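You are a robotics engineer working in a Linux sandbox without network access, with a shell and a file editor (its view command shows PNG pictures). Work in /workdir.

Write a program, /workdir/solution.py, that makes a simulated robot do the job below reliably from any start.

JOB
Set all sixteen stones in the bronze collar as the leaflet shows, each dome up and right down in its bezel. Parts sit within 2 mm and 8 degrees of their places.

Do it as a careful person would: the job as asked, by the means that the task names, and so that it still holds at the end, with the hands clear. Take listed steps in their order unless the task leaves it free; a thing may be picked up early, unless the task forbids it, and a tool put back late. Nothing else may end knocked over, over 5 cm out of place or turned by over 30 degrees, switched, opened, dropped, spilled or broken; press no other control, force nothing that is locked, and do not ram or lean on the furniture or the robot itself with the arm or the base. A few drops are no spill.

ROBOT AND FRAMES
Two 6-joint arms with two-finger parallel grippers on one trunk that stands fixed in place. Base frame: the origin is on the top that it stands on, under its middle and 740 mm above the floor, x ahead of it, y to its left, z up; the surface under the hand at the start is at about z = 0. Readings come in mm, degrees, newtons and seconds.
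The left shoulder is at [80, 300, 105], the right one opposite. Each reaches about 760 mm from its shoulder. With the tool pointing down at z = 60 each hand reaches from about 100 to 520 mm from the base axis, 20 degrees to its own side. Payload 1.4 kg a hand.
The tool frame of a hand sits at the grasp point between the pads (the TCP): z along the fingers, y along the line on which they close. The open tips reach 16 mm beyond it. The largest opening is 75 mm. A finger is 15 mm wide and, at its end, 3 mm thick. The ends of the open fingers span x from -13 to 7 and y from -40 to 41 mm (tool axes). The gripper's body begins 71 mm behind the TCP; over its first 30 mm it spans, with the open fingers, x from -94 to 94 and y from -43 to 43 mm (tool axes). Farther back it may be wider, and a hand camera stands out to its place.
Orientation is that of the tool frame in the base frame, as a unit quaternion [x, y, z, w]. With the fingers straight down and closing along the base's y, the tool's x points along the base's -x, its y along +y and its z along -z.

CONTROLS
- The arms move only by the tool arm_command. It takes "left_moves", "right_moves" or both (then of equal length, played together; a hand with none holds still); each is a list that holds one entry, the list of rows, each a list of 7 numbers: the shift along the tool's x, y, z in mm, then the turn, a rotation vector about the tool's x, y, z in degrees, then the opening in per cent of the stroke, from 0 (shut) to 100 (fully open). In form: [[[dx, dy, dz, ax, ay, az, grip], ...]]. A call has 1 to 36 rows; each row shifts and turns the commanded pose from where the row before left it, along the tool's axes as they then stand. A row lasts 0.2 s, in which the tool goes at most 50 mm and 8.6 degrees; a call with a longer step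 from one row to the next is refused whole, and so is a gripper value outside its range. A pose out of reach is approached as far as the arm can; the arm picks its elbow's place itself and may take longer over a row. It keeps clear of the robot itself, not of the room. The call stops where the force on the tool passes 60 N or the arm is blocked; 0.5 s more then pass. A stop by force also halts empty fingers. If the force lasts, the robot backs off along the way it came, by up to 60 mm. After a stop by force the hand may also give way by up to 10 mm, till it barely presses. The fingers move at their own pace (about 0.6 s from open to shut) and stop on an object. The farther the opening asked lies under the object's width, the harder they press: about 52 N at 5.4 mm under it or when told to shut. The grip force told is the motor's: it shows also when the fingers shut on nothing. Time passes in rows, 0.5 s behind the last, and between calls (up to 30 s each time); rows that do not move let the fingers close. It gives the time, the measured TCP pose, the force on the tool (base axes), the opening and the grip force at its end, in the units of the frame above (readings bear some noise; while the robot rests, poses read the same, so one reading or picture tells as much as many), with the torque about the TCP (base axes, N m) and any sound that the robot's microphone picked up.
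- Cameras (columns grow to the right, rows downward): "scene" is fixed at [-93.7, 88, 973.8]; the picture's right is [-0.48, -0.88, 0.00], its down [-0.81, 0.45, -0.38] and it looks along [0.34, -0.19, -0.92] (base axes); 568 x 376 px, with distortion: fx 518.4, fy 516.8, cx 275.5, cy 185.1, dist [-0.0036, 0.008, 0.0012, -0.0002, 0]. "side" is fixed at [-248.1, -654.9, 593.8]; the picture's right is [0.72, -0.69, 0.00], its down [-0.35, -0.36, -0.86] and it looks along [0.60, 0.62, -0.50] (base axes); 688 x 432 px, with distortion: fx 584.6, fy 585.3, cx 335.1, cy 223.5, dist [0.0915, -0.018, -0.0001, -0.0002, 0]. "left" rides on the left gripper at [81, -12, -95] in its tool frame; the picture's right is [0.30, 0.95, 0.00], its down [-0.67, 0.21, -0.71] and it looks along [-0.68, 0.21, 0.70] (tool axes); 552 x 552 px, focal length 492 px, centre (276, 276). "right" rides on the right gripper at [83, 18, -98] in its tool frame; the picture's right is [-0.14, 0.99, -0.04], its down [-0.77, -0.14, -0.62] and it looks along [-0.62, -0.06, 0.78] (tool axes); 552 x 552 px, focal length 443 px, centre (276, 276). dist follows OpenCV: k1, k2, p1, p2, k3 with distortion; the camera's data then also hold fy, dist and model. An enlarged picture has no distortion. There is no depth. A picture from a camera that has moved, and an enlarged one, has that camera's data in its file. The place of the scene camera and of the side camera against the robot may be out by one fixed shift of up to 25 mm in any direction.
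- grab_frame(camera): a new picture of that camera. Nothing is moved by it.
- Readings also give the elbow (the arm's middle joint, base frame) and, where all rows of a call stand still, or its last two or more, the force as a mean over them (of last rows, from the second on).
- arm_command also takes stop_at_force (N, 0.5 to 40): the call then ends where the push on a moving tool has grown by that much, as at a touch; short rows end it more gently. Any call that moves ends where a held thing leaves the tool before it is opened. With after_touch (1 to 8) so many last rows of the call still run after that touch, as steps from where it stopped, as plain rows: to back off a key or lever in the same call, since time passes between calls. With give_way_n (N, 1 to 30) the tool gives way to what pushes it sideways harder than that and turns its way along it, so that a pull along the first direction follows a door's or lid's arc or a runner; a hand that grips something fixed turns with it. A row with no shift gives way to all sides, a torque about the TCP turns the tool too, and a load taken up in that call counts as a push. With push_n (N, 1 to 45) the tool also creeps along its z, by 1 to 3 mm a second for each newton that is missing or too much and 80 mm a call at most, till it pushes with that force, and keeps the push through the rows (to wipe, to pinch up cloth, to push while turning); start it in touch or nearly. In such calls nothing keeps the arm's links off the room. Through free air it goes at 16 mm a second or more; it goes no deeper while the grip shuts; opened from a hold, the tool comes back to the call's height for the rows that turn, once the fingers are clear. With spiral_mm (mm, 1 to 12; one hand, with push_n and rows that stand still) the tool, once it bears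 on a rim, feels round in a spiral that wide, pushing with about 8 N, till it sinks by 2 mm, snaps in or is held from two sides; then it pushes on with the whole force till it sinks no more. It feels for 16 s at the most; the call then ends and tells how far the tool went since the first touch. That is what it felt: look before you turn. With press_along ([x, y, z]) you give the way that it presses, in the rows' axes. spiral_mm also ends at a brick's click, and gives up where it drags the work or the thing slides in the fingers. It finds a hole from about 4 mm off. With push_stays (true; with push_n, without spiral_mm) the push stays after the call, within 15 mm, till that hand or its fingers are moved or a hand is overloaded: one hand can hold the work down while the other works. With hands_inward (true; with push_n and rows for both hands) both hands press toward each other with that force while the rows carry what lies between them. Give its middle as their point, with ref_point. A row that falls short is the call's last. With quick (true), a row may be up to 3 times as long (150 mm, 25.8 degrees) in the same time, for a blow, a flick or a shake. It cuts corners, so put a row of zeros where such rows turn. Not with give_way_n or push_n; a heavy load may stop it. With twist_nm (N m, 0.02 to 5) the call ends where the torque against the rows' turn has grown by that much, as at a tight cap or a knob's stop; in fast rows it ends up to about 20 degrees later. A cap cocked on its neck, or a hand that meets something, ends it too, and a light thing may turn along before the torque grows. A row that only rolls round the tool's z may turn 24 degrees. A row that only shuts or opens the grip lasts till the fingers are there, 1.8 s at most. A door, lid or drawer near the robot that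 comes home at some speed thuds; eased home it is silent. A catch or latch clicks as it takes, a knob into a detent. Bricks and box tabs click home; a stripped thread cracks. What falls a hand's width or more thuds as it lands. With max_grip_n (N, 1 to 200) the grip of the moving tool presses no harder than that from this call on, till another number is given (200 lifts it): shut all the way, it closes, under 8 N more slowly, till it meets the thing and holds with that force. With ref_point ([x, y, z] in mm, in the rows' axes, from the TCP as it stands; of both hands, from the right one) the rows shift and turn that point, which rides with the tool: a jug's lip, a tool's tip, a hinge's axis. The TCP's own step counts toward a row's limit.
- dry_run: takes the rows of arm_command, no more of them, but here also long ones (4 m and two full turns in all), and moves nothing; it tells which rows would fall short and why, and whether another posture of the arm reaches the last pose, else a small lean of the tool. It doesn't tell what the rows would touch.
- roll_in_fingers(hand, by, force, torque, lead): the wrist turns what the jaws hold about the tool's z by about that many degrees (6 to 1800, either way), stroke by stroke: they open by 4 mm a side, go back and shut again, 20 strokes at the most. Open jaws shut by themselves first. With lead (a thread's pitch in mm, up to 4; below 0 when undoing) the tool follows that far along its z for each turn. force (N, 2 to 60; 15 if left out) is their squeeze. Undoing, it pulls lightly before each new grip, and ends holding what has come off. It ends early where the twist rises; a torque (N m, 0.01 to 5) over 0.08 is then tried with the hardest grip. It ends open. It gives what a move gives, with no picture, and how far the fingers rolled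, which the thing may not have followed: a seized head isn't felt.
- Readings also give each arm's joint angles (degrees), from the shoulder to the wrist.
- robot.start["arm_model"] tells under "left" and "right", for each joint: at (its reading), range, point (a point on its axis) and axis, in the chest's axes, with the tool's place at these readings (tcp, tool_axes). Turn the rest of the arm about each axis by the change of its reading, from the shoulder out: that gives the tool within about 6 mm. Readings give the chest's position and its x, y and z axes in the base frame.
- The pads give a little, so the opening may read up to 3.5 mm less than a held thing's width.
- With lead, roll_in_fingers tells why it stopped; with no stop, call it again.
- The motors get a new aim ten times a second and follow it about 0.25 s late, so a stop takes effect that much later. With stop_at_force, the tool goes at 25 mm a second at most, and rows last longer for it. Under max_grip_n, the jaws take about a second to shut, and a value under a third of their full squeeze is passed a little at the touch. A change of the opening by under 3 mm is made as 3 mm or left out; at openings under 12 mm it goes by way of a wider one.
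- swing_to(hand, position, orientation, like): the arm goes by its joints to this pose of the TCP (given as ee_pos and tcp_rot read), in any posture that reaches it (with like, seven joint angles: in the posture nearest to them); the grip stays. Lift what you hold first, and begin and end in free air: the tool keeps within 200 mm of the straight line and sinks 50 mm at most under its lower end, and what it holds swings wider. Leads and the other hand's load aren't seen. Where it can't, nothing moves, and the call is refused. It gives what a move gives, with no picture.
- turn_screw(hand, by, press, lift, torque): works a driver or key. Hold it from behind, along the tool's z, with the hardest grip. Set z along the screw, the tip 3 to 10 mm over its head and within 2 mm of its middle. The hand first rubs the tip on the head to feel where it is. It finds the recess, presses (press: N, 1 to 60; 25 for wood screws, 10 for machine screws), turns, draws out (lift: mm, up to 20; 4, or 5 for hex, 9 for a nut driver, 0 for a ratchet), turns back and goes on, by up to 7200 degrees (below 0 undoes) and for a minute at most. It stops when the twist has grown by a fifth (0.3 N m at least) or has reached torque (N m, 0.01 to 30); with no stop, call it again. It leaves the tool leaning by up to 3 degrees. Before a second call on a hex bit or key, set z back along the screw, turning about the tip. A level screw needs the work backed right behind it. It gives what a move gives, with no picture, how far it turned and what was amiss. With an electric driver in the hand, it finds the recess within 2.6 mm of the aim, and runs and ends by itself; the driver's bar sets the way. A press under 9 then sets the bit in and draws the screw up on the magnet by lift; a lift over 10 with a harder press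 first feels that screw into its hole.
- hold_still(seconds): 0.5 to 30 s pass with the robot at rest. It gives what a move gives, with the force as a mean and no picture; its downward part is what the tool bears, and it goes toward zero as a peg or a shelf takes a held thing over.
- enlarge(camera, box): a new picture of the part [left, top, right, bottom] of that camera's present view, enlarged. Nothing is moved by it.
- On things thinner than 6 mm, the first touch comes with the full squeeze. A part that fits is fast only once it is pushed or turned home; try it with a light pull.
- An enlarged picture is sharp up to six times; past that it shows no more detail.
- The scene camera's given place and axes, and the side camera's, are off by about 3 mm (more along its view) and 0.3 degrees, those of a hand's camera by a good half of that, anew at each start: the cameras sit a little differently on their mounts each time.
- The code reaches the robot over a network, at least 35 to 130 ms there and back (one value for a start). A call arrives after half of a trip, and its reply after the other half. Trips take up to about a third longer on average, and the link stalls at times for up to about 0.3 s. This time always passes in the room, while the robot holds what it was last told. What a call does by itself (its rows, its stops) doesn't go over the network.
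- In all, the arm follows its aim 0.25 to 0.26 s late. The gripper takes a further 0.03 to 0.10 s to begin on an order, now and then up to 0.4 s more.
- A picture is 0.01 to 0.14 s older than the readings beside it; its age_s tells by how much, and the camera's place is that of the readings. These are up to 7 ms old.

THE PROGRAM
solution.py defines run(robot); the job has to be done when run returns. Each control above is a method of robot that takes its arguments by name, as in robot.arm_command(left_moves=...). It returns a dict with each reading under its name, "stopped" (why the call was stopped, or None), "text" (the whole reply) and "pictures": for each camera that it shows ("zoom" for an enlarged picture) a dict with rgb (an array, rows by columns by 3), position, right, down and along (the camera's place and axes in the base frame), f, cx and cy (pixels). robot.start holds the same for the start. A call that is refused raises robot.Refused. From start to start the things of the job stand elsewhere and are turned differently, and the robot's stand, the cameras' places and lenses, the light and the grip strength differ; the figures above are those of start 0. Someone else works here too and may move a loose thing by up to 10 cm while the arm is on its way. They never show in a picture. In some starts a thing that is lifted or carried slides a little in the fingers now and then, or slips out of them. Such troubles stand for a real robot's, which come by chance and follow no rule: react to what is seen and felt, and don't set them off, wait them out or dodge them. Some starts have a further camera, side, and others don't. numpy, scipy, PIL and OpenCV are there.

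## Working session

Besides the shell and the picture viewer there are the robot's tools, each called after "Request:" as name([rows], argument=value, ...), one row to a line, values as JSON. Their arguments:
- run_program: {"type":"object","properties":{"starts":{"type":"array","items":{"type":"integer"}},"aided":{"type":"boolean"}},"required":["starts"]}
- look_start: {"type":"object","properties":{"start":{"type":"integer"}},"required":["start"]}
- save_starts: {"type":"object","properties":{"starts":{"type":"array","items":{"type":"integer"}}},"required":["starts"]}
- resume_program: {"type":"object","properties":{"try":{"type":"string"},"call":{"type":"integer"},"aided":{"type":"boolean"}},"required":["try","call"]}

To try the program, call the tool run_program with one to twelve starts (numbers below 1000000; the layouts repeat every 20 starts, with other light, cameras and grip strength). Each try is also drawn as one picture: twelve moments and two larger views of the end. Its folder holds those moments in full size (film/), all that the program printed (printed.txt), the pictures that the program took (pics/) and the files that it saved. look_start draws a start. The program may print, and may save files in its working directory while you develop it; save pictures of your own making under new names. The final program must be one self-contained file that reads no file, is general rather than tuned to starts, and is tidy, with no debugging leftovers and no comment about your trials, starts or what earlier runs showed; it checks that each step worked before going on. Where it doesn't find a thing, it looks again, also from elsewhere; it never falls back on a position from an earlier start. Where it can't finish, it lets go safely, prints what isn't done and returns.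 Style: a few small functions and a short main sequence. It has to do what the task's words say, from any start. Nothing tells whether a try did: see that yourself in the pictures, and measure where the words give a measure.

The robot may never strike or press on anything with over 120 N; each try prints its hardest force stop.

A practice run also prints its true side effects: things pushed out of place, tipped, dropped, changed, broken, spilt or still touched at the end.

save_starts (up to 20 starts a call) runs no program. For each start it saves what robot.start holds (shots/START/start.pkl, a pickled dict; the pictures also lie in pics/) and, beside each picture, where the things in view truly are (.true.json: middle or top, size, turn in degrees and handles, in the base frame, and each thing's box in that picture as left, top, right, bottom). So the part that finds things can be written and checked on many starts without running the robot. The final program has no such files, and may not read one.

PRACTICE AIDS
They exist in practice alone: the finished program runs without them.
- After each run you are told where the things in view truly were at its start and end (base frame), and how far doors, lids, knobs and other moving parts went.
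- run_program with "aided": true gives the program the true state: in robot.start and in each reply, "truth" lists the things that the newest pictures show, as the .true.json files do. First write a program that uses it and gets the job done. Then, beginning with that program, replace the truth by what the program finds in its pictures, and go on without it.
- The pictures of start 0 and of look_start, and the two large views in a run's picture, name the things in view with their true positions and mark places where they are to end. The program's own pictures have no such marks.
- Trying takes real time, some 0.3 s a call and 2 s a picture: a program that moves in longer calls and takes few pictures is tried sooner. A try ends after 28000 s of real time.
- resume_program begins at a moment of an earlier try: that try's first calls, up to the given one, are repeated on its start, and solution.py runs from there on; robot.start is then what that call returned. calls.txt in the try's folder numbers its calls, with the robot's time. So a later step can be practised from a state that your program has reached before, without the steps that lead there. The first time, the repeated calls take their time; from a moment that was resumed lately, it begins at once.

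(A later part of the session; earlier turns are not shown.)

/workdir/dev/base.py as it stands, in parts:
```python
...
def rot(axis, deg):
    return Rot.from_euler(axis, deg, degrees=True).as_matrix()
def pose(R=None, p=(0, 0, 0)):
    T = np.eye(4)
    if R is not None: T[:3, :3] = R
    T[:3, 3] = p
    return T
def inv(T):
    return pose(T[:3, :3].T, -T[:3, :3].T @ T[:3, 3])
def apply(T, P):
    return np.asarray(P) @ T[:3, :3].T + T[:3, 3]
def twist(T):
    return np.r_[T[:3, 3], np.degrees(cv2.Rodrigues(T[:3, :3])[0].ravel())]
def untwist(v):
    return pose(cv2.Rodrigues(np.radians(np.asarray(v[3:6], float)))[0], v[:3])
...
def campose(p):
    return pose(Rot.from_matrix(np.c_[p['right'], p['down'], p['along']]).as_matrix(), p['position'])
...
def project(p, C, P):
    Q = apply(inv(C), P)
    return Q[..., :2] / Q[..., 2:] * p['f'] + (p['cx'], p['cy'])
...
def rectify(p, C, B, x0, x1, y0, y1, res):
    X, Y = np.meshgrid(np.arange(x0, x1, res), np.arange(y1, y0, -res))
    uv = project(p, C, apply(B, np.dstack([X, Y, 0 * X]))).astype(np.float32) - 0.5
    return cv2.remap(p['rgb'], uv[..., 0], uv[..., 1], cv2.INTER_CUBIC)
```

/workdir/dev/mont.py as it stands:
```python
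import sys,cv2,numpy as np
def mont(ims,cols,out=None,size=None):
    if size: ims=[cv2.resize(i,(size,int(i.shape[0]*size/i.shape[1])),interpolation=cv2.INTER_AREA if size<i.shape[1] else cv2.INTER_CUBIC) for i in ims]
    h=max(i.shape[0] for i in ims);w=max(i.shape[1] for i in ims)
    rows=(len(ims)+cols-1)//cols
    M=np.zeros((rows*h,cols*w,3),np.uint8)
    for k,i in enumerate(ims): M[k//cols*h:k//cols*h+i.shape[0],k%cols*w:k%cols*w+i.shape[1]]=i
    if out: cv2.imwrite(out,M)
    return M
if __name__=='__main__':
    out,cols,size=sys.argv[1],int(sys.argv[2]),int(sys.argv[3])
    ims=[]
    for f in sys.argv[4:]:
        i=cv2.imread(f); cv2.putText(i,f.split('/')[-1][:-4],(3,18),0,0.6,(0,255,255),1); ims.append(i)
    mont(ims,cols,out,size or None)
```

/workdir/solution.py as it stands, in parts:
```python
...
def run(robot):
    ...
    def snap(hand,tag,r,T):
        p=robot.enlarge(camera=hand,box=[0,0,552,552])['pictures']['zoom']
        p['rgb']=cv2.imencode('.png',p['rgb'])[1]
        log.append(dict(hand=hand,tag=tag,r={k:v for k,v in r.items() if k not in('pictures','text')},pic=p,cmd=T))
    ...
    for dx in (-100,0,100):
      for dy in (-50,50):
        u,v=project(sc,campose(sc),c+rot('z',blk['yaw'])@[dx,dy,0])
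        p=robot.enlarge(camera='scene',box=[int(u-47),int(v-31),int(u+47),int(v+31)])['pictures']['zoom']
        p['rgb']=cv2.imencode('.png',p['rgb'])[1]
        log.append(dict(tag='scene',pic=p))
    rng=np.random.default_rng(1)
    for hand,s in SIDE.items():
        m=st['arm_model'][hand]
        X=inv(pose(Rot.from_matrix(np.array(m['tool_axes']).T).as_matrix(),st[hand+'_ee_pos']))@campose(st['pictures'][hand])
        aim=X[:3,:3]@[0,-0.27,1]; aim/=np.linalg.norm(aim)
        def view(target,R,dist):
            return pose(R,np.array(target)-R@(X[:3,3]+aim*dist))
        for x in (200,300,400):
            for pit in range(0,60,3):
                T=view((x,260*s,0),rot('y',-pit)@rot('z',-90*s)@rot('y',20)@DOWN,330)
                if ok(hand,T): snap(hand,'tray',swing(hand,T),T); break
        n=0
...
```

View /workdir/out/rect.png

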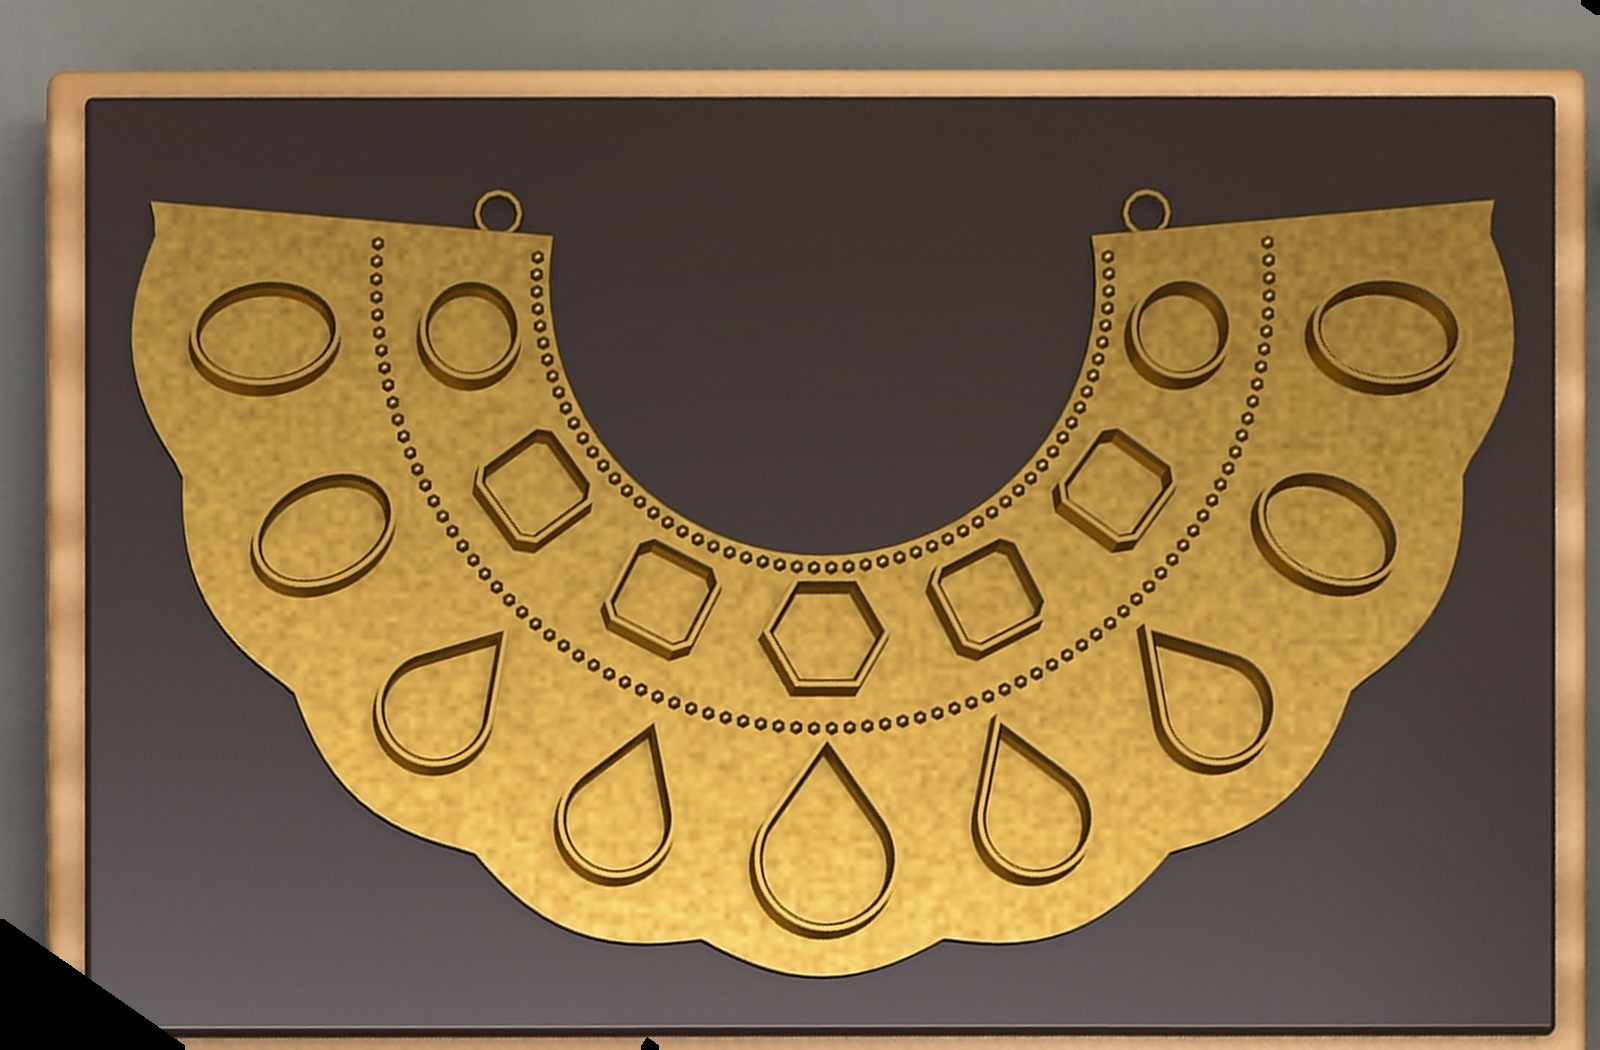

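View /workdir/out/m.png

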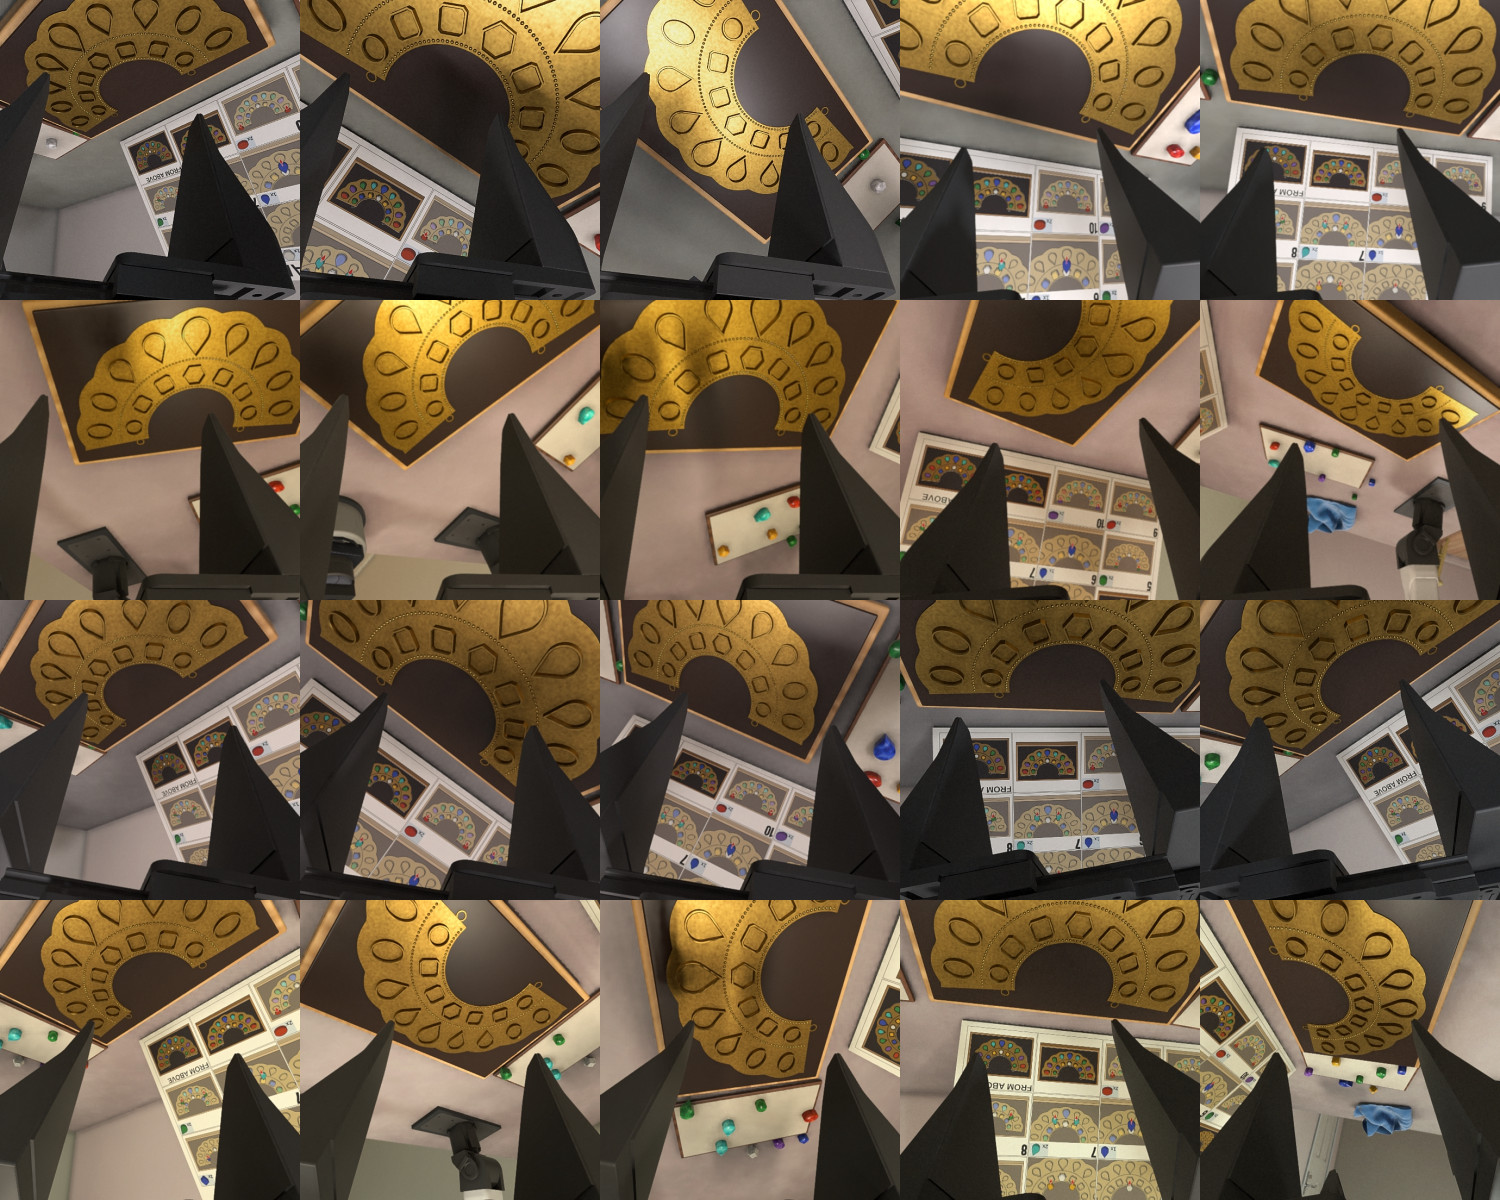

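```bash
cd /workdir && cat > dev/collar.py <<'EOF'
from base import *
from scipy import ndimage as ndi
def polar(r, a):
    a = np.radians(a)
    return np.stack([r * np.sin(a), -r * np.cos(a)], -1)
def resample(poly, step):
    poly = np.vstack([poly, poly[:1]])
    s = np.r_[0, np.cumsum(np.linalg.norm(np.diff(poly, axis=0), axis=1))]
    t = np.arange(step / 2, s[-1], step)
    at = lambda t: np.c_[np.interp(t, s, poly[:, 0]), np.interp(t, s, poly[:, 1])]
    d = at(t + 0.1) - at(t - 0.1)
    return at(t), np.c_[d[:, 1], -d[:, 0]] / np.linalg.norm(d, axis=1)[:, None]
def outline(ri=52, ro=126.5, amp=5.5, end=95, per=21):
    a = np.linspace(-end, end, 191)
    return np.vstack([polar(ro + amp * np.abs(np.cos(np.pi * a / per)), a), polar(ri, a[::-1])])
OUT = outline()
EP, EN = resample(OUT, 1.5)
def goldness(c):
    return (c[..., 1] - c[..., 2]) / (c[..., 1] + c[..., 2] + 12.)
def fingers(width):
    out = []
    for s in (1, -1):
        pts = [(x, s * (width / 2 + t), z) for z, x0, x1, th in ((16, -5, 7, 3), (-8, -30, 8, 10), (-50, -90, 10, 28), (-75, -90, 10, 28)) for x in (x0, x1) for t in (0, th)]
        out.append(np.array(pts))
    out.append(np.array([(x, y, z) for x in (-90, 8) for y in (-45, 45) for z in (-50, -75)]))
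    return out
def hull_mask(p, C, bodies, grow=6):
    m = np.zeros(p['rgb'].shape[:2], np.uint8)
    for b in bodies:
        h = cv2.convexHull(np.clip(project(p, C, b), -2e4, 2e4).astype(np.int32))
        cv2.fillConvexPoly(m, h, 1); cv2.polylines(m, [h], True, 1, 2 * grow)
    return m
def sample(img, uv):
    uv = (uv - 0.5).astype(np.float32)
    return cv2.remap(img, uv[..., 0], uv[..., 1], cv2.INTER_LINEAR, borderMode=cv2.BORDER_REPLICATE)
def edges(p, img, mask, C, scale, reach, EP=EP, EN=EN):
    P = np.c_[EP * scale, 0 * EP[:, 0]]; N = np.c_[EN, 0 * EN[:, 0]]
    uv = project(p, C, P)
    t = project(p, C, P + 0.1 * np.cross([0, 0, 1], N)) - uv
    n = np.c_[-t[:, 1], t[:, 0]] / np.linalg.norm(t, axis=1)[:, None]
    s = np.arange(-reach - 5, reach + 5.1, 0.5)
    line = uv[:, None] + n[:, None] * s[:, None]
    c = sample(img, line)
    free = (sample(mask, line) == 0) & (line > 1).all(2) & (line < 551).all(2)
    g = goldness(c)
    F = c[..., 0] * 0.4 + c[..., 1] * 0.6 - c[..., 2] * 0.7
    d = -ndi.gaussian_filter1d(F, 1.5, axis=1, order=1)[:, 10:-10]
    gi, go = g[:, 2:-18], g[:, 18:-2]
    score = d * (gi - go > 0.13) * (gi > 0.25) * free[:, :-20] * free[:, 20:] / (F[:, 2:-18] + 10)
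    k = np.clip(score.argmax(1), 1, d.shape[1] - 2); i = np.arange(len(k))
    a, b, e = d[i, k - 1], d[i, k], d[i, k + 1]
    good = (score[i, k] > 0.02) & (b >= a) & (b >= e) & (apply(inv(C), P)[:, 2] > 30)
    off = s[k + 10] + 0.25 * (a - e) / np.minimum(a - 2 * b + e, -1e-6)
    return P[good], N[good], (uv + n * off[:, None])[good], n[good]
def track(p, mask, C, scale, reaches=(30, 20, 12, 6, 3, 3), **k):
    img = p['rgb'].astype(np.float32)
    ex = np.zeros(2)
    for reach in reaches:
        P, N, uv, n = edges(p, img, mask, C, scale, reach, **k)
        if len(P) < 30: return None
        facing = (((C[:3, 3] - P) * N).sum(1) > 0)[:, None] * np.array([0, 0, -1.])
        for it in range(4):
            f = lambda v: ((project(p, C @ untwist(v), P + facing * v[7]) - uv) * n).sum(1) + v[6]
            v0 = np.r_[np.zeros(6), ex]; r = f(v0)
            J = np.stack([(f(v0 + 1e-3 * e) - r) / 1e-3 for e in np.eye(8)], 1)
            sig = max(0.15, 1.5 * np.median(np.abs(r)))
            w = 1 / (sig**2 + (r / 2)**2 + (r / 3)**4 / sig**2)
            pr = 1 / np.array([10, 10, 10, 3, 3, 3, .5, .5])**2
            dv = -np.linalg.solve(J.T @ (J * w[:, None]) + np.diag(pr), J.T @ (w * r) + pr * v0)
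            C = C @ untwist(dv); ex = ex + dv[6:]
    return dict(C=C, n=len(P), sig=1.5 * np.median(np.abs(r)), ex=ex, H=J.T @ (J * w[:, None]) + np.diag(pr), obs=(P, N, uv, n, r))
def search(p, mask, C):
    g = dict(p); g['rgb'] = np.where(mask > 0, 0, np.clip((goldness(p['rgb'].astype(np.float32)) - 0.36) * 10, -1, 1)).astype(np.float32)
    top = rectify(g, C, pose(p=(0, 0, 28)), -100, 700, -450, 450, 4)
    best = (-1e9,)
    for sc in (0.9, 1, 1.1):
      for yaw in range(0, 360, 6):
        R = rot('z', yaw)[:2, :2]; t = np.zeros((101, 101), np.float32)
        px = lambda P: np.round((np.array(P) @ R.T * sc * (1, -1) / 4 + 50) * 16).astype(np.int32)
        cv2.fillPoly(t, [px([(-138, 33), (138, 33), (138, -141), (-138, -141)])], -1, shift=4)
        cv2.fillPoly(t, [px(OUT)], 1, shift=4)
        _, v, _, (i, j) = cv2.minMaxLoc(cv2.matchTemplate(top, t, cv2.TM_CCORR))
        if v > best[0]: best = (v, sc, pose(rot('z', yaw), (-100 + 4 * (i + 50), 450 - 4 * (j + 50), 28)))
    return best
def handeye(st, hand):
    m = st['arm_model'][hand]
    return inv(pose(Rot.from_matrix(np.array(m['tool_axes']).T).as_matrix(), st[hand + '_ee_pos'])) @ campose(st['pictures'][hand])
EOF
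cat > dev/t1.py <<'EOF'
from collar import *
from mont import mont
import pickle,glob,time
res={};ims=[]
for f in sorted(glob.glob('runs/005*/log.pkl')):
    D=pickle.load(open(f,'rb'));b=D['start']['truth'][0];scale=(b['size'][0]+b['size'][1])/480
    out=[]
    for i,e in enumerate(D['log']):
        if e['tag']!='block':continue
        p=dict(e['pic']);p['rgb']=cv2.imdecode(p['rgb'],1);C=campose(p);X=handeye(D['start'],e['hand'])
        mask=hull_mask(p,X,fingers(75))
        v,sc,B=search(p,mask,C)
        C0=inv(B)@C;C0[:3,3]*=scale/sc
        t=track(p,mask,C0,scale)
        if t is None: print('fail');continue
        t.update(hand=e['hand'],read=C,X=X,r=e['r'],cmd=e['cmd'],i=i,pic={k:p[k] for k in('f','cx','cy')});out.append(t)
        if i%16==0:
            im=p['rgb'][:,:,::-1].copy();im[mask>0,0]+=40
            for u,r in zip(t['obs'][2],t['obs'][4]): cv2.circle(im,tuple(int(x) for x in u),1,(0,255,0) if abs(r)<1 else (0,0,255),-1)
            ims.append(im)
    print(f,scale,np.array([t['sig'] for t in out]),np.median([t['ex'] for t in out],0))
    res[f]=dict(b=b,scale=scale,v=out)
pickle.dump(res,open('out/tr.pkl','wb'));mont(ims[:8],4,'out/m.png',400)
EOF
time python3 dev/t1.py
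```

```text
fail
fail
fail
runs/005_start0/log.pkl 1.06875 [1.1  0.42 0.2  1.46 0.21 0.63 1.25 0.51 0.72 1.21 0.35 1.03 0.47 0.21 0.66 1.27 0.27 0.24 1.29 0.76 1.27 0.98 0.67 0.98 1.47 1.22 0.21 1.04 0.22 1.09 1.14 0.33 0.51 1.58 0.78 0.95 1.13 0.77 0.21
 0.31 1.16] [ 0.27 -0.01]
runs/005_start13/log.pkl 0.9354166666666667 [0.72 1.07 1.   0.35 0.24 1.09 0.79 0.44 1.08 0.36 0.77 0.33 0.15 0.5  0.73 0.24 0.57 0.48 0.53 0.38 0.76 0.16 1.12 0.38 0.98 0.62 0.61 0.93 0.56 0.67 0.79 0.65 0.29 0.68 0.83 0.59 0.58 0.4  1.08
 0.16 0.51 0.16 0.6  0.2 ] [ 0.04 -0.26]
fail
fail
runs/005_start20/log.pkl 1.06875 [1.09 1.02 0.31 1.37 0.16 0.81 0.57 0.4  0.62 0.54 1.33 0.2  0.54 0.14 0.66 1.4  0.17 1.12 0.77 1.88 0.7  0.63 0.85 0.99 0.78 0.64 0.35 0.27 0.75 0.7  0.44 0.2  0.31 0.79 1.32 0.32 1.68 0.49 0.5
 0.77 0.75 0.39] [ 0.13 -0.04]
runs/005_start3/log.pkl 1.0583333333333333 [0.54 1.1  0.3  1.18 0.15 0.83 0.54 0.25 1.27 1.19 0.55 1.42 1.3  0.52 0.89 1.58 0.7  0.39 0.16 1.27 1.18 0.36 0.25 1.22 0.23 1.68 0.14 0.44 0.26 0.15 1.23 0.44 0.29 0.65 0.31 1.05 1.06 0.45 0.95
 0.27 0.96 0.77 1.51 0.49] [0.35 0.06]
real	0m16.490s
user	0m16.591s
sys	0m0.084s
```

View /workdir/out/m.png

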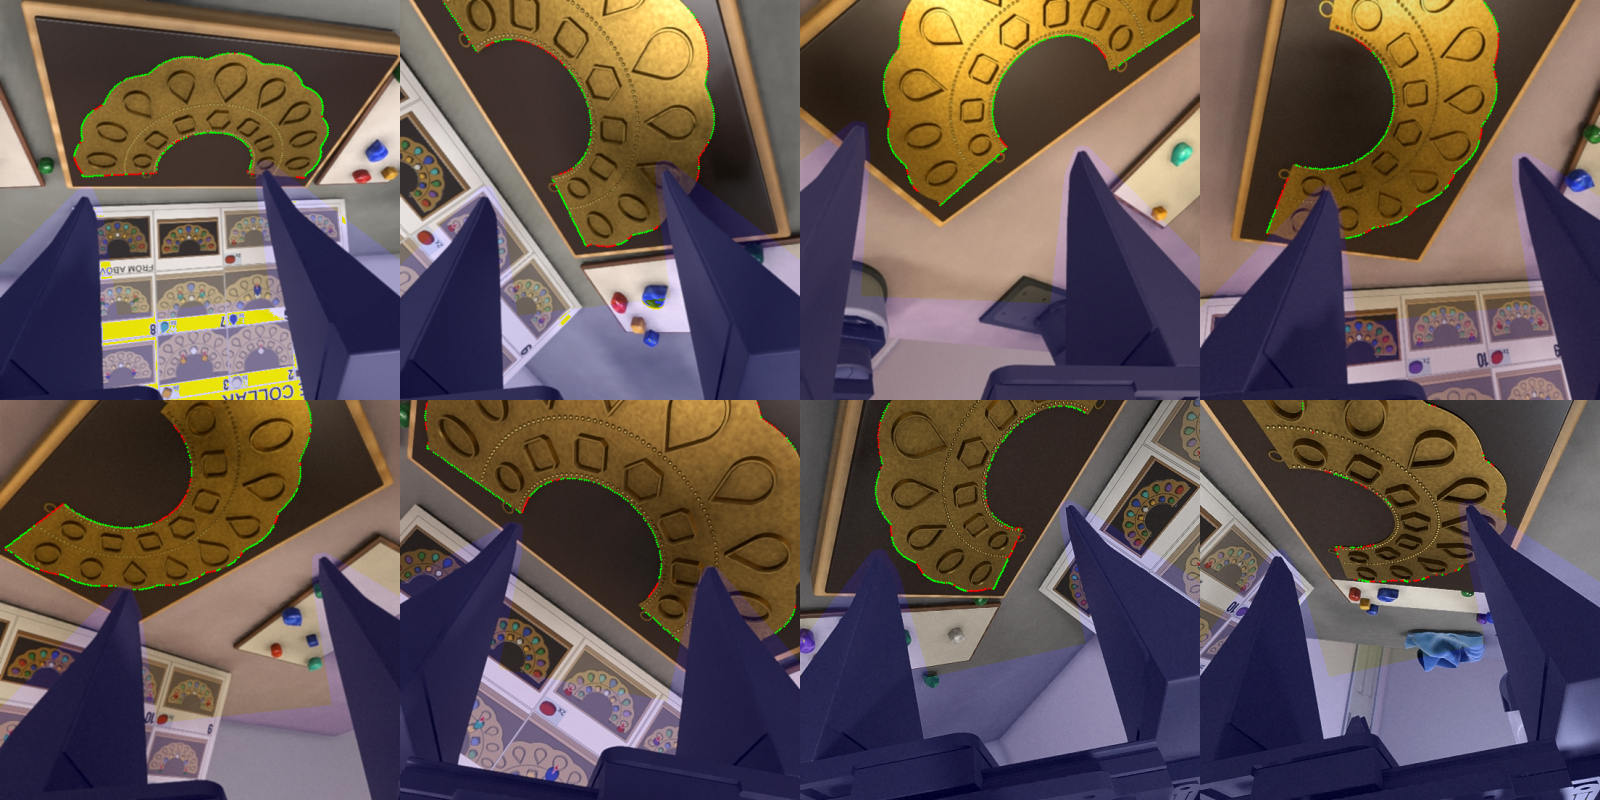

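```bash
cd /workdir && cat > dev/t2.py <<'EOF'
from collar import *
import pickle
from scipy.optimize import least_squares
im=cv2.imread('out/rect.png')[:,:,::-1].astype(np.float32)
g=goldness(cv2.GaussianBlur(im,(0,0),1))
F=im[...,1]-im[...,2]
m=(F>35).astype(np.uint8)
n,lab,st,_=cv2.connectedComponentsWithStats(m)
m=(lab==lab[800,500]).astype(np.uint8)
c=max(cv2.findContours(m,cv2.RETR_EXTERNAL,cv2.CHAIN_APPROX_NONE)[0],key=len)[:,0].astype(float)
P0=(c-(822,279))*(0.2,-0.2)/1.06
def res(v):
    P=(P0-v[:2])@rot('z',v[2])[:2,:2]; P=P*(1,v[8]); r=np.hypot(*P.T); a=np.degrees(np.arctan2(P[:,0],-P[:,1]))
    d=np.stack([v[3]-r, r-(v[4]+v[5]*np.abs(np.cos(np.pi*a/v[7]))), np.radians(np.abs(a)-v[6])*r])
    return d.max(0),d.argmax(0),a,r
s=least_squares(lambda v:res(v)[0],[0,0,0,52,126.5,5.5,95,21,1],loss='cauchy',f_scale=.2);print(np.round(s.x,3).tolist())
d,k,a,r=res(s.x)
for a0 in range(-95,96,2):
    q=(k==1)&(abs(a-a0)<.3); print(a0,round(r[q].mean(),1),round(d[q].mean(),2),end=' | ')
print([d[k==j].std() for j in range(3)])
EOF
python3 dev/t2.py
```

```text
[-0.023, -0.393, 0.059, 51.623, 125.939, 5.0, 97.351, 20.976, 0.999]
-95 126.5 0.08 | -93 126.9 -0.15 | -91 128.3 -0.11 | -89 129.4 -0.13 | -87 130.3 -0.11 | -85 130.9 -0.01 | -83 130.8 -0.07 | -81 130.4 -0.06 | -79 129.6 -0.04 | -77 128.5 -0.03 | -75 127.1 -0.04 | -73 126.3 0.04 | -71 127.7 0.03 | -69 129.0 -0.04 | -67 130.1 0.04 | -65 130.7 0.02 | -63 131.0 0.06 | -61 130.8 0.1 | -59 130.2 0.11 | -57 129.2 0.1 | -55 127.8 0.05 | -53 126.6 0.23 | -51 127.1 0.07 | -49 128.5 0.05 | -47 129.7 0.1 | -45 130.6 0.15 | -43 131.0 0.12 | -41 131.0 0.08 | -39 130.5 0.09 | -37 129.7 0.05 | -35 128.5 0.04 | -33 127.1 0.01 | -31 126.3 0.07 | -29 127.9 0.13 | -27 129.2 0.14 | -25 130.1 0.07 | -23 130.8 0.12 | -21 131.0 0.09 |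 -19 130.7 0.01 | -17 130.1 -0.02 | -15 129.1 0.0 | -13 127.7 -0.06 | -11 126.3 -0.04 | -9 127.1 0.03 | -7 128.5 0.01 | -5 129.6 -0.02 | -3 130.5 0.01 | -1 130.8 -0.06 | 1 130.8 -0.09 | 3 130.3 -0.1 | 5 129.5 -0.08 | 7 128.3 -0.08 | 9 127.0 -0.07 | 11 126.2 -0.1 | 13 127.7 -0.12 | 15 129.0 -0.1 | 17 130.0 -0.06 | 19 130.7 -0.06 | 21 131.0 0.02 | 23 130.7 -0.02 | 25 130.0 -0.05 | 27 129.0 -0.0 | 29 127.7 0.03 | 31 126.3 -0.03 | 33 127.0 -0.12 | 35 128.4 -0.07 | 37 129.6 -0.04 | 39 130.5 0.01 | 41 130.9 0.01 | 43 130.9 -0.02 | 45 130.4 -0.01 | 47 129.6 -0.02 | 49 128.4 -0.0 | 51 127.0 -0.02 | 53 126.6 0.2 | 55 127.8 0.02 | 57 129.1 0.04 | 59 130.1 -0.03 | 61 130.8 0.03 | 63 130.9 -0.01 | 65 130.7 0.0 | 67 130.1 0.02 | 69 129.0 0.02 | 71 127.7 -0.02 | 73 126.3 0.08 | 75 127.1 -0.08 | 77 128.5 -0.05 | 79 129.6 -0.02 | 81 130.4 -0.03 | 83 130.9 0.01 | 85 130.9 0.02 | 87 130.4 -0.02 | 89 129.5 -0.03 | 91 128.4 0.07 | 93 126.9 -0.02 | 95 126.6 0.17 | [np.float64(0.06122404006885313), np.float64(0.10513245187315637), np.float64(2.7291845264467507)]
```

```bash
cd /workdir && sed -i 's/ro=126.5, amp=5.5/ro=126, amp=5/' dev/collar.py && python3 dev/t1.py && cat > dev/t3.py <<'EOF'
from collar import *
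import pickle
res=pickle.load(open('out/tr.pkl','rb'))
for f,D in res.items():
  sc=D['scale'];HH=0;bb=0
  for t in D['v']:
    if t['sig']>0.45: continue
    P,N,uv,n,r=t['obs'];p=t['pic'];C=t['C']
    rr=np.hypot(P[:,0],P[:,1])/sc;a=np.degrees(np.arctan2(P[:,0],-P[:,1]));U=P/(rr*sc)[:,None]
    end=np.abs((U*N).sum(1))<.3;inn=(rr<60)&~end;out=(rr>60)&~end
    facing = (((C[:3, 3] - P) * N).sum(1) > 0)[:, None] * np.array([0, 0, -1.])
    def fn(v):
        Q=P+facing*v[7]+sc*U*(inn*v[8]+out*v[9]*np.abs(np.cos(np.pi*a/21)))[:,None]+sc*N*(end*np.radians(v[10])*rr)[:,None]
        q=dict(f=p['f']*(1+v[11]/100),cx=p['cx']+v[12],cy=p['cy']+v[13])
        return ((project(q,C@untwist(v),Q)-uv)*n).sum(1)+v[6]
    v0=np.r_[np.zeros(6),t['ex'],np.zeros(6)];r=fn(v0)
    J=np.stack([(fn(v0+1e-3*e)-r)/1e-3 for e in np.eye(14)],1);w=1/(.2**2+(r/2)**2)
    H=J.T@(J*w[:,None]);b=J.T@(w*r);H[:8,:8]+=np.eye(8)*1e-2
    K=H[8:,:8]@np.linalg.inv(H[:8,:8]);HH=HH+H[8:,8:]-K@H[:8,8:];bb=bb+b[8:]-K@b[:8]
  print(f,'ri amp end f% cx cy',-np.linalg.solve(HH,bb))
EOF
python3 dev/t3.py
```

```text
fail
fail
runs/005_start0/log.pkl 1.06875 [1.03 0.38 0.09 1.44 0.09 0.46 1.26 0.38 0.65 1.19 0.33 0.82 0.36 0.09 0.54 1.69 0.57 0.15 0.1  1.28 0.13 0.1  0.81 0.49 0.87 1.16 0.76 0.11 0.66 0.08 0.88 0.87 0.16 0.44 1.48 0.61 0.88 0.74 0.7
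 0.09 0.37 0.98] [ 0.46 -0.04]
runs/005_start13/log.pkl 0.9354166666666667 [0.53 1.   1.09 0.16 0.12 1.01 0.77 0.33 1.09 0.41 0.7  0.38 0.1  0.33 0.59 0.35 0.31 0.35 0.1  0.43 0.83 0.09 1.01 0.43 0.83 0.67 0.49 0.87 0.51 0.65 0.72 0.56 0.33 0.54 0.76 0.55 0.55 1.16 0.95
 0.12 0.44 0.09 0.64 0.11] [ 0.33 -0.04]
fail
runs/005_start20/log.pkl 1.06875 [1.02 0.81 0.38 1.29 0.1  0.99 0.37 0.3  0.6  0.51 1.04 0.1  0.43 0.09 0.45 1.05 0.11 1.29 0.69 1.89 0.54 0.46 0.8  1.22 0.97 1.56 0.33 0.62 1.43 1.54 0.52 0.34 0.13 0.29 0.72 1.11 0.54 0.16 0.46
 0.48 0.52 0.27 0.32] [ 0.26 -0.02]
runs/005_start3/log.pkl 1.0583333333333333 [0.82 1.04 0.35 1.06 0.09 0.49 0.4  0.15 1.16 1.12 0.55 1.38 1.18 0.36 0.72 1.41 0.55 0.34 0.12 1.24 1.25 0.15 0.11 0.93 0.09 1.55 0.72 0.43 0.15 1.08 0.81 0.56 0.16 0.62 0.35 0.86 0.95 0.36 0.69
 0.15 0.16 0.69 1.04 0.36] [ 0.61 -0.1 ]
runs/005_start0/log.pkl ri amp end f% cx cy [ 0.78  0.06  0.09 -1.12 -0.06 -1.53]
runs/005_start13/log.pkl ri amp end f% cx cy [ 2.    0.12 -0.06 -1.97  0.31 -1.41]
runs/005_start20/log.pkl ri amp end f% cx cy [ 1.41  0.07  0.07 -1.25 -0.08  0.88]
runs/005_start3/log.pkl ri amp end f% cx cy [ 1.12  0.07  0.15 -1.38  0.44 -1.07]
```

```bash
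cd /workdir && cat > dev/t4.py <<'EOF'
from collar import *
import pickle
res=pickle.load(open('out/tr.pkl','rb'))
f='runs/005_start0/log.pkl';D=pickle.load(open(f,'rb'))
ims=[]
for t in res[f]['v'][:4]:
    e=D['log'][t['i']];p=dict(e['pic']);p['rgb']=cv2.imdecode(p['rgb'],1)
    mask=hull_mask(p,t['X'],fingers(75));C=t['C']
    print(twist(t['read']@inv(C)),{k:p[k] for k in ('f','cx','cy')})
    for k in range(4):
        u=track(p,mask,C,res[f]['scale'],reaches=(6,));print(u['sig'],u['ex'],twist(inv(C)@u['C']));C=u['C']
    im=rectify(p,C,np.eye(4),-160,160,-160,40,0.4)[:,:,::-1].copy()
    cv2.polylines(im,[np.round((OUT*res[f]['scale']*(1,-1)+(160,40))/0.4*16).astype(np.int32)],True,(0,255,0),1,shift=4)
    ims.append(im)
from mont import mont
mont(ims,2,'out/m.png')
EOF
python3 dev/t4.py
```

```text
[340.39 -45.39  35.66  -1.31  -1.01 -84.77] {'f': 491.5, 'cx': 276.0, 'cy': 276.0}
1.146133692438654 [0.08 0.16] [-0.04  0.11 -0.51  0.02  0.04  0.03]
1.26361343456198 [0.12 0.39] [ 0.11  0.07 -0.46 -0.02  0.01  0.01]
1.2786668410683868 [0.04 0.43] [ 0.05 -0.    0.25  0.02 -0.02  0.01]
1.1215930875268505 [0.13 0.65] [-0.02 -0.44 -0.28 -0.07  0.01  0.03]
[338.76 -41.    32.52  -2.28  -0.07 -84.95] {'f': 491.5, 'cx': 276.0, 'cy': 276.0}
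0.747145033723823 [ 0.05 -1.27] [ 2.46  0.1  -0.43  0.15 -0.28 -0.27]
0.6372680921866917 [ 0.33 -1.36] [-1.41 -0.82  0.44 -0.18  0.15  0.2 ]
0.6770397970717204 [ 0.59 -1.23] [ 0.31  0.14 -0.99 -0.02 -0.01 -0.03]
0.739073749977142 [-0.18 -1.53] [ 1.06  0.85  1.51  0.27 -0.16 -0.17]
[345.08 -46.53  32.24  -3.33  -0.53 -64.21] {'f': 491.5, 'cx': 276.0, 'cy': 276.0}
0.09434166077624793 [0.54 0.13] [-0.03 -0.   -0.02 -0.    0.01  0.01]
0.0941189906744721 [0.54 0.13] [ 0.03 -0.    0.02  0.   -0.01 -0.  ]
0.09466102495602294 [0.55 0.12] [-0.01  0.02 -0.03  0.    0.   -0.  ]
0.0950058072740301 [0.53 0.12] [ 0.02 -0.03  0.05 -0.   -0.   -0.  ]
[ 232.24 -172.43   27.26    9.1    -7.82   94.92] {'f': 491.5, 'cx': 276.0, 'cy': 276.0}
2.498156372225529 [0.13 0.2 ] [ 0.4  -0.57 -0.23 -0.17 -0.13 -0.2 ]
2.5020781819290945 [0.12 0.21] [-0.21 -1.57 -0.44 -0.37  0.05 -0.06]
2.340592087811422 [0.1  0.19] [-0.98 -5.45 -2.05 -1.13  0.05  0.03]
2.2237317625171777 [0.14 0.2 ] [-2.2  -3.45 -0.19 -0.72  0.41 -0.22]
```

View /workdir/out/m.png

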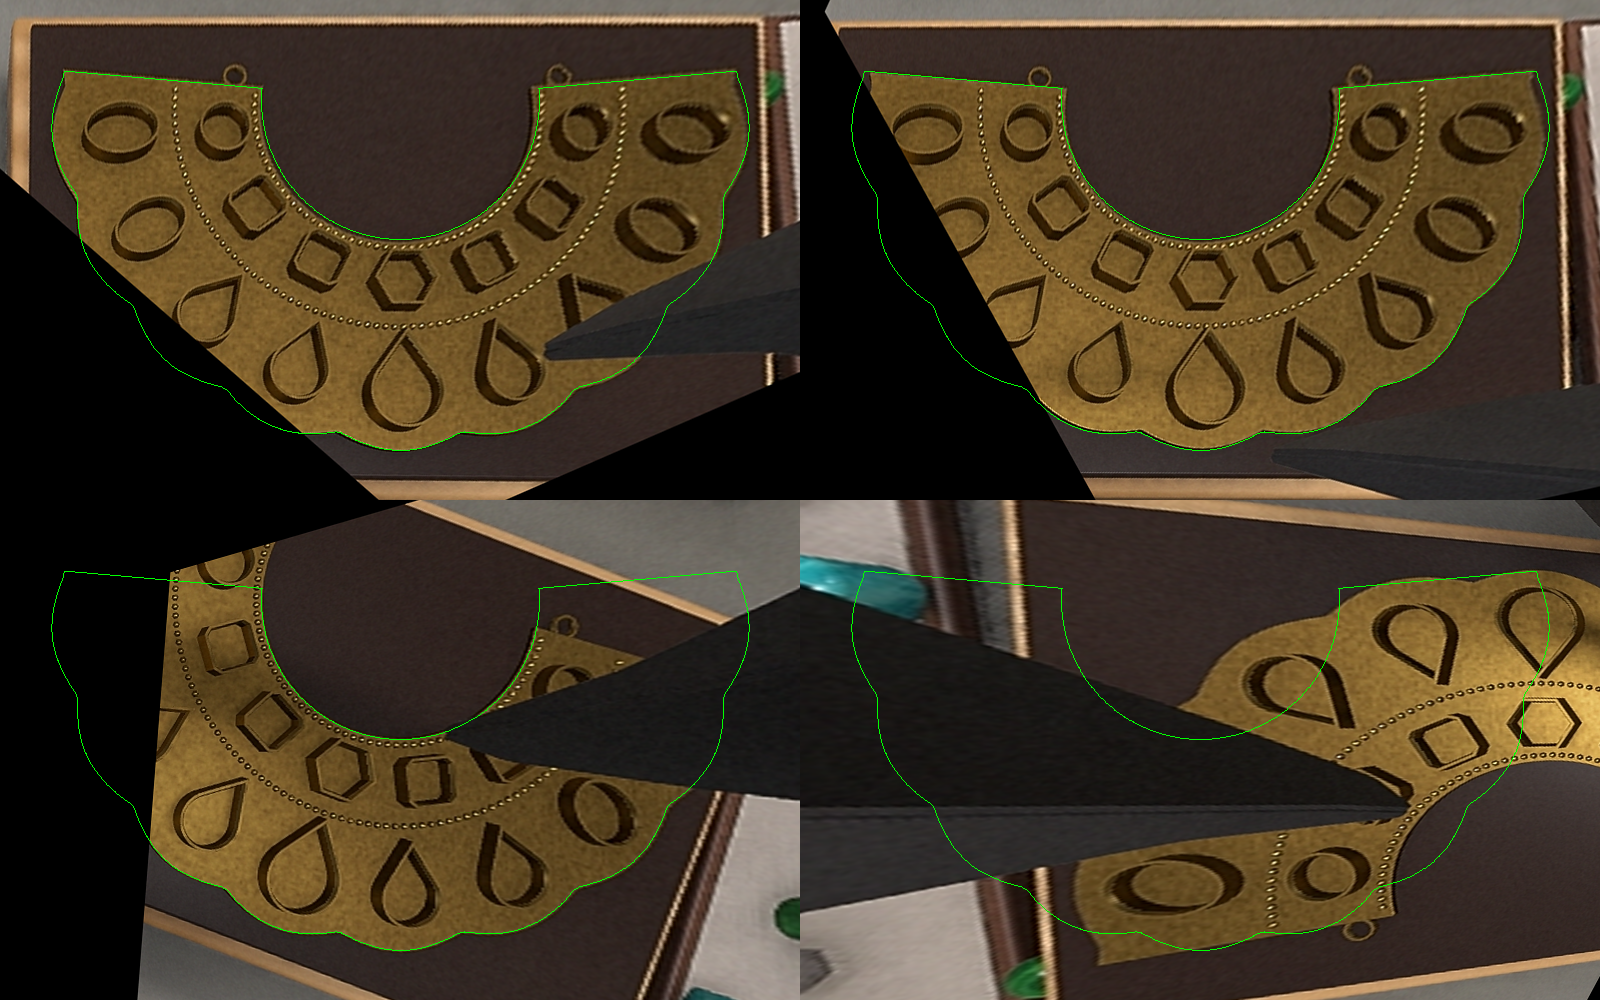

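```bash
cd /workdir && python3 - <<'EOF'
import re
s=open('dev/collar.py').read()
s=s.replace("end=95, per=21):","end=96.6, per=21, endi=99.4):").replace("polar(ri, a[::-1])","polar(ri, a[::-1] * endi / end)")
open('dev/collar.py','w').write(s)
s=open('dev/t1.py').read()
s=s.replace("""        v,sc,B=search(p,mask,C)
        C0=inv(B)@C;C0[:3,3]*=scale/sc
        t=track(p,mask,C0,scale)
        if t is None: print('fail');continue
""","""        v,sc,B=search(p,mask,C)
        C0=inv(B)@C;C0[:3,3]*=scale/sc
        Bt=pose(rot('z',b['yaw']),b['centre'][:2]+[b['foot_top_z'][1]-4])@pose(p=(0,52*scale,0))
        ts=[track(p,mask,c,scale) for c in (C0,inv(Bt)@C)+((out[-1]['C']@inv(out[-1]['read'])@C,) if out else ())]
        ts=[t for t in ts if t is not None and t['sig']<.5 and np.abs(twist(inv(Bt)@C@inv(t['C']))[3:]).max()<10]
        if not ts: print('fail');continue
        t=max(ts,key=lambda t:(abs(t['obs'][4])<.5).sum())
""")
open('dev/t1.py','w').write(s)
s=open('dev/t3.py').read()
s=s.replace("(end*np.radians(v[10])*rr)","(end*np.radians(v[10]*128*(rr-52)/76+v[14]*52*(128-rr)/76))").replace("np.zeros(6)];","np.zeros(7)];").replace("eye(14)","eye(15)")
open('dev/t3.py','w').write(s)
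EOF
python3 dev/t1.py; python3 dev/t3.py
```

```text
runs/005_start0/log.pkl 1.06875 [0.15 0.15 0.1  0.15 0.12 0.15 0.12 0.16 0.15 0.13 0.15 0.16 0.14 0.15 0.16 0.12 0.13 0.12 0.13 0.14 0.1  0.15 0.13 0.09 0.11 0.15 0.14 0.12 0.18 0.12 0.11 0.1  0.11 0.09 0.16 0.14 0.15 0.15 0.12
 0.15 0.15 0.11 0.13 0.12] [0.74 0.13]
runs/005_start13/log.pkl 0.9354166666666667 [0.1  0.12 0.14 0.11 0.14 0.11 0.12 0.14 0.1  0.12 0.1  0.1  0.1  0.22 0.13 0.17 0.12 0.17 0.1  0.14 0.11 0.11 0.12 0.12 0.1  0.12 0.13 0.12 0.15 0.12 0.12 0.13 0.12 0.1  0.1  0.15 0.15 0.17 0.11
 0.1  0.17 0.08 0.15 0.1 ] [0.93 0.05]
runs/005_start20/log.pkl 1.06875 [0.13 0.12 0.18 0.13 0.09 0.13 0.17 0.16 0.16 0.14 0.12 0.16 0.19 0.12 0.18 0.1  0.11 0.13 0.14 0.09 0.14 0.16 0.15 0.14 0.15 0.1  0.13 0.18 0.18 0.13 0.2  0.12 0.13 0.11 0.16 0.16 0.15 0.17 0.15
 0.13 0.14 0.18 0.17 0.14] [0.75 0.04]
fail
runs/005_start3/log.pkl 1.0583333333333333 [0.11 0.12 0.16 0.11 0.09 0.13 0.14 0.15 0.1  0.14 0.13 0.12 0.11 0.14 0.12 0.11 0.15 0.1  0.12 0.16 0.13 0.09 0.13 0.12 0.11 0.14 0.15 0.16 0.13 0.17 0.11 0.15 0.1  0.15 0.11 0.12 0.14 0.19 0.15
 0.16 0.15 0.13 0.1 ] [0.78 0.01]
runs/005_start0/log.pkl ri amp end f% cx cy [-0.42 -0.    0.31  0.05 -0.16 -0.17  0.42]
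runs/005_start13/log.pkl ri amp end f% cx cy [-0.18 -0.01  0.2  -0.28  0.31 -0.39  0.16]
runs/005_start20/log.pkl ri amp end f% cx cy [-0.38  0.01  0.31 -0.07 -0.26 -0.45  0.39]
runs/005_start3/log.pkl ri amp end f% cx cy [-0.39  0.    0.31  0.07 -0.19 -0.    0.38]
```

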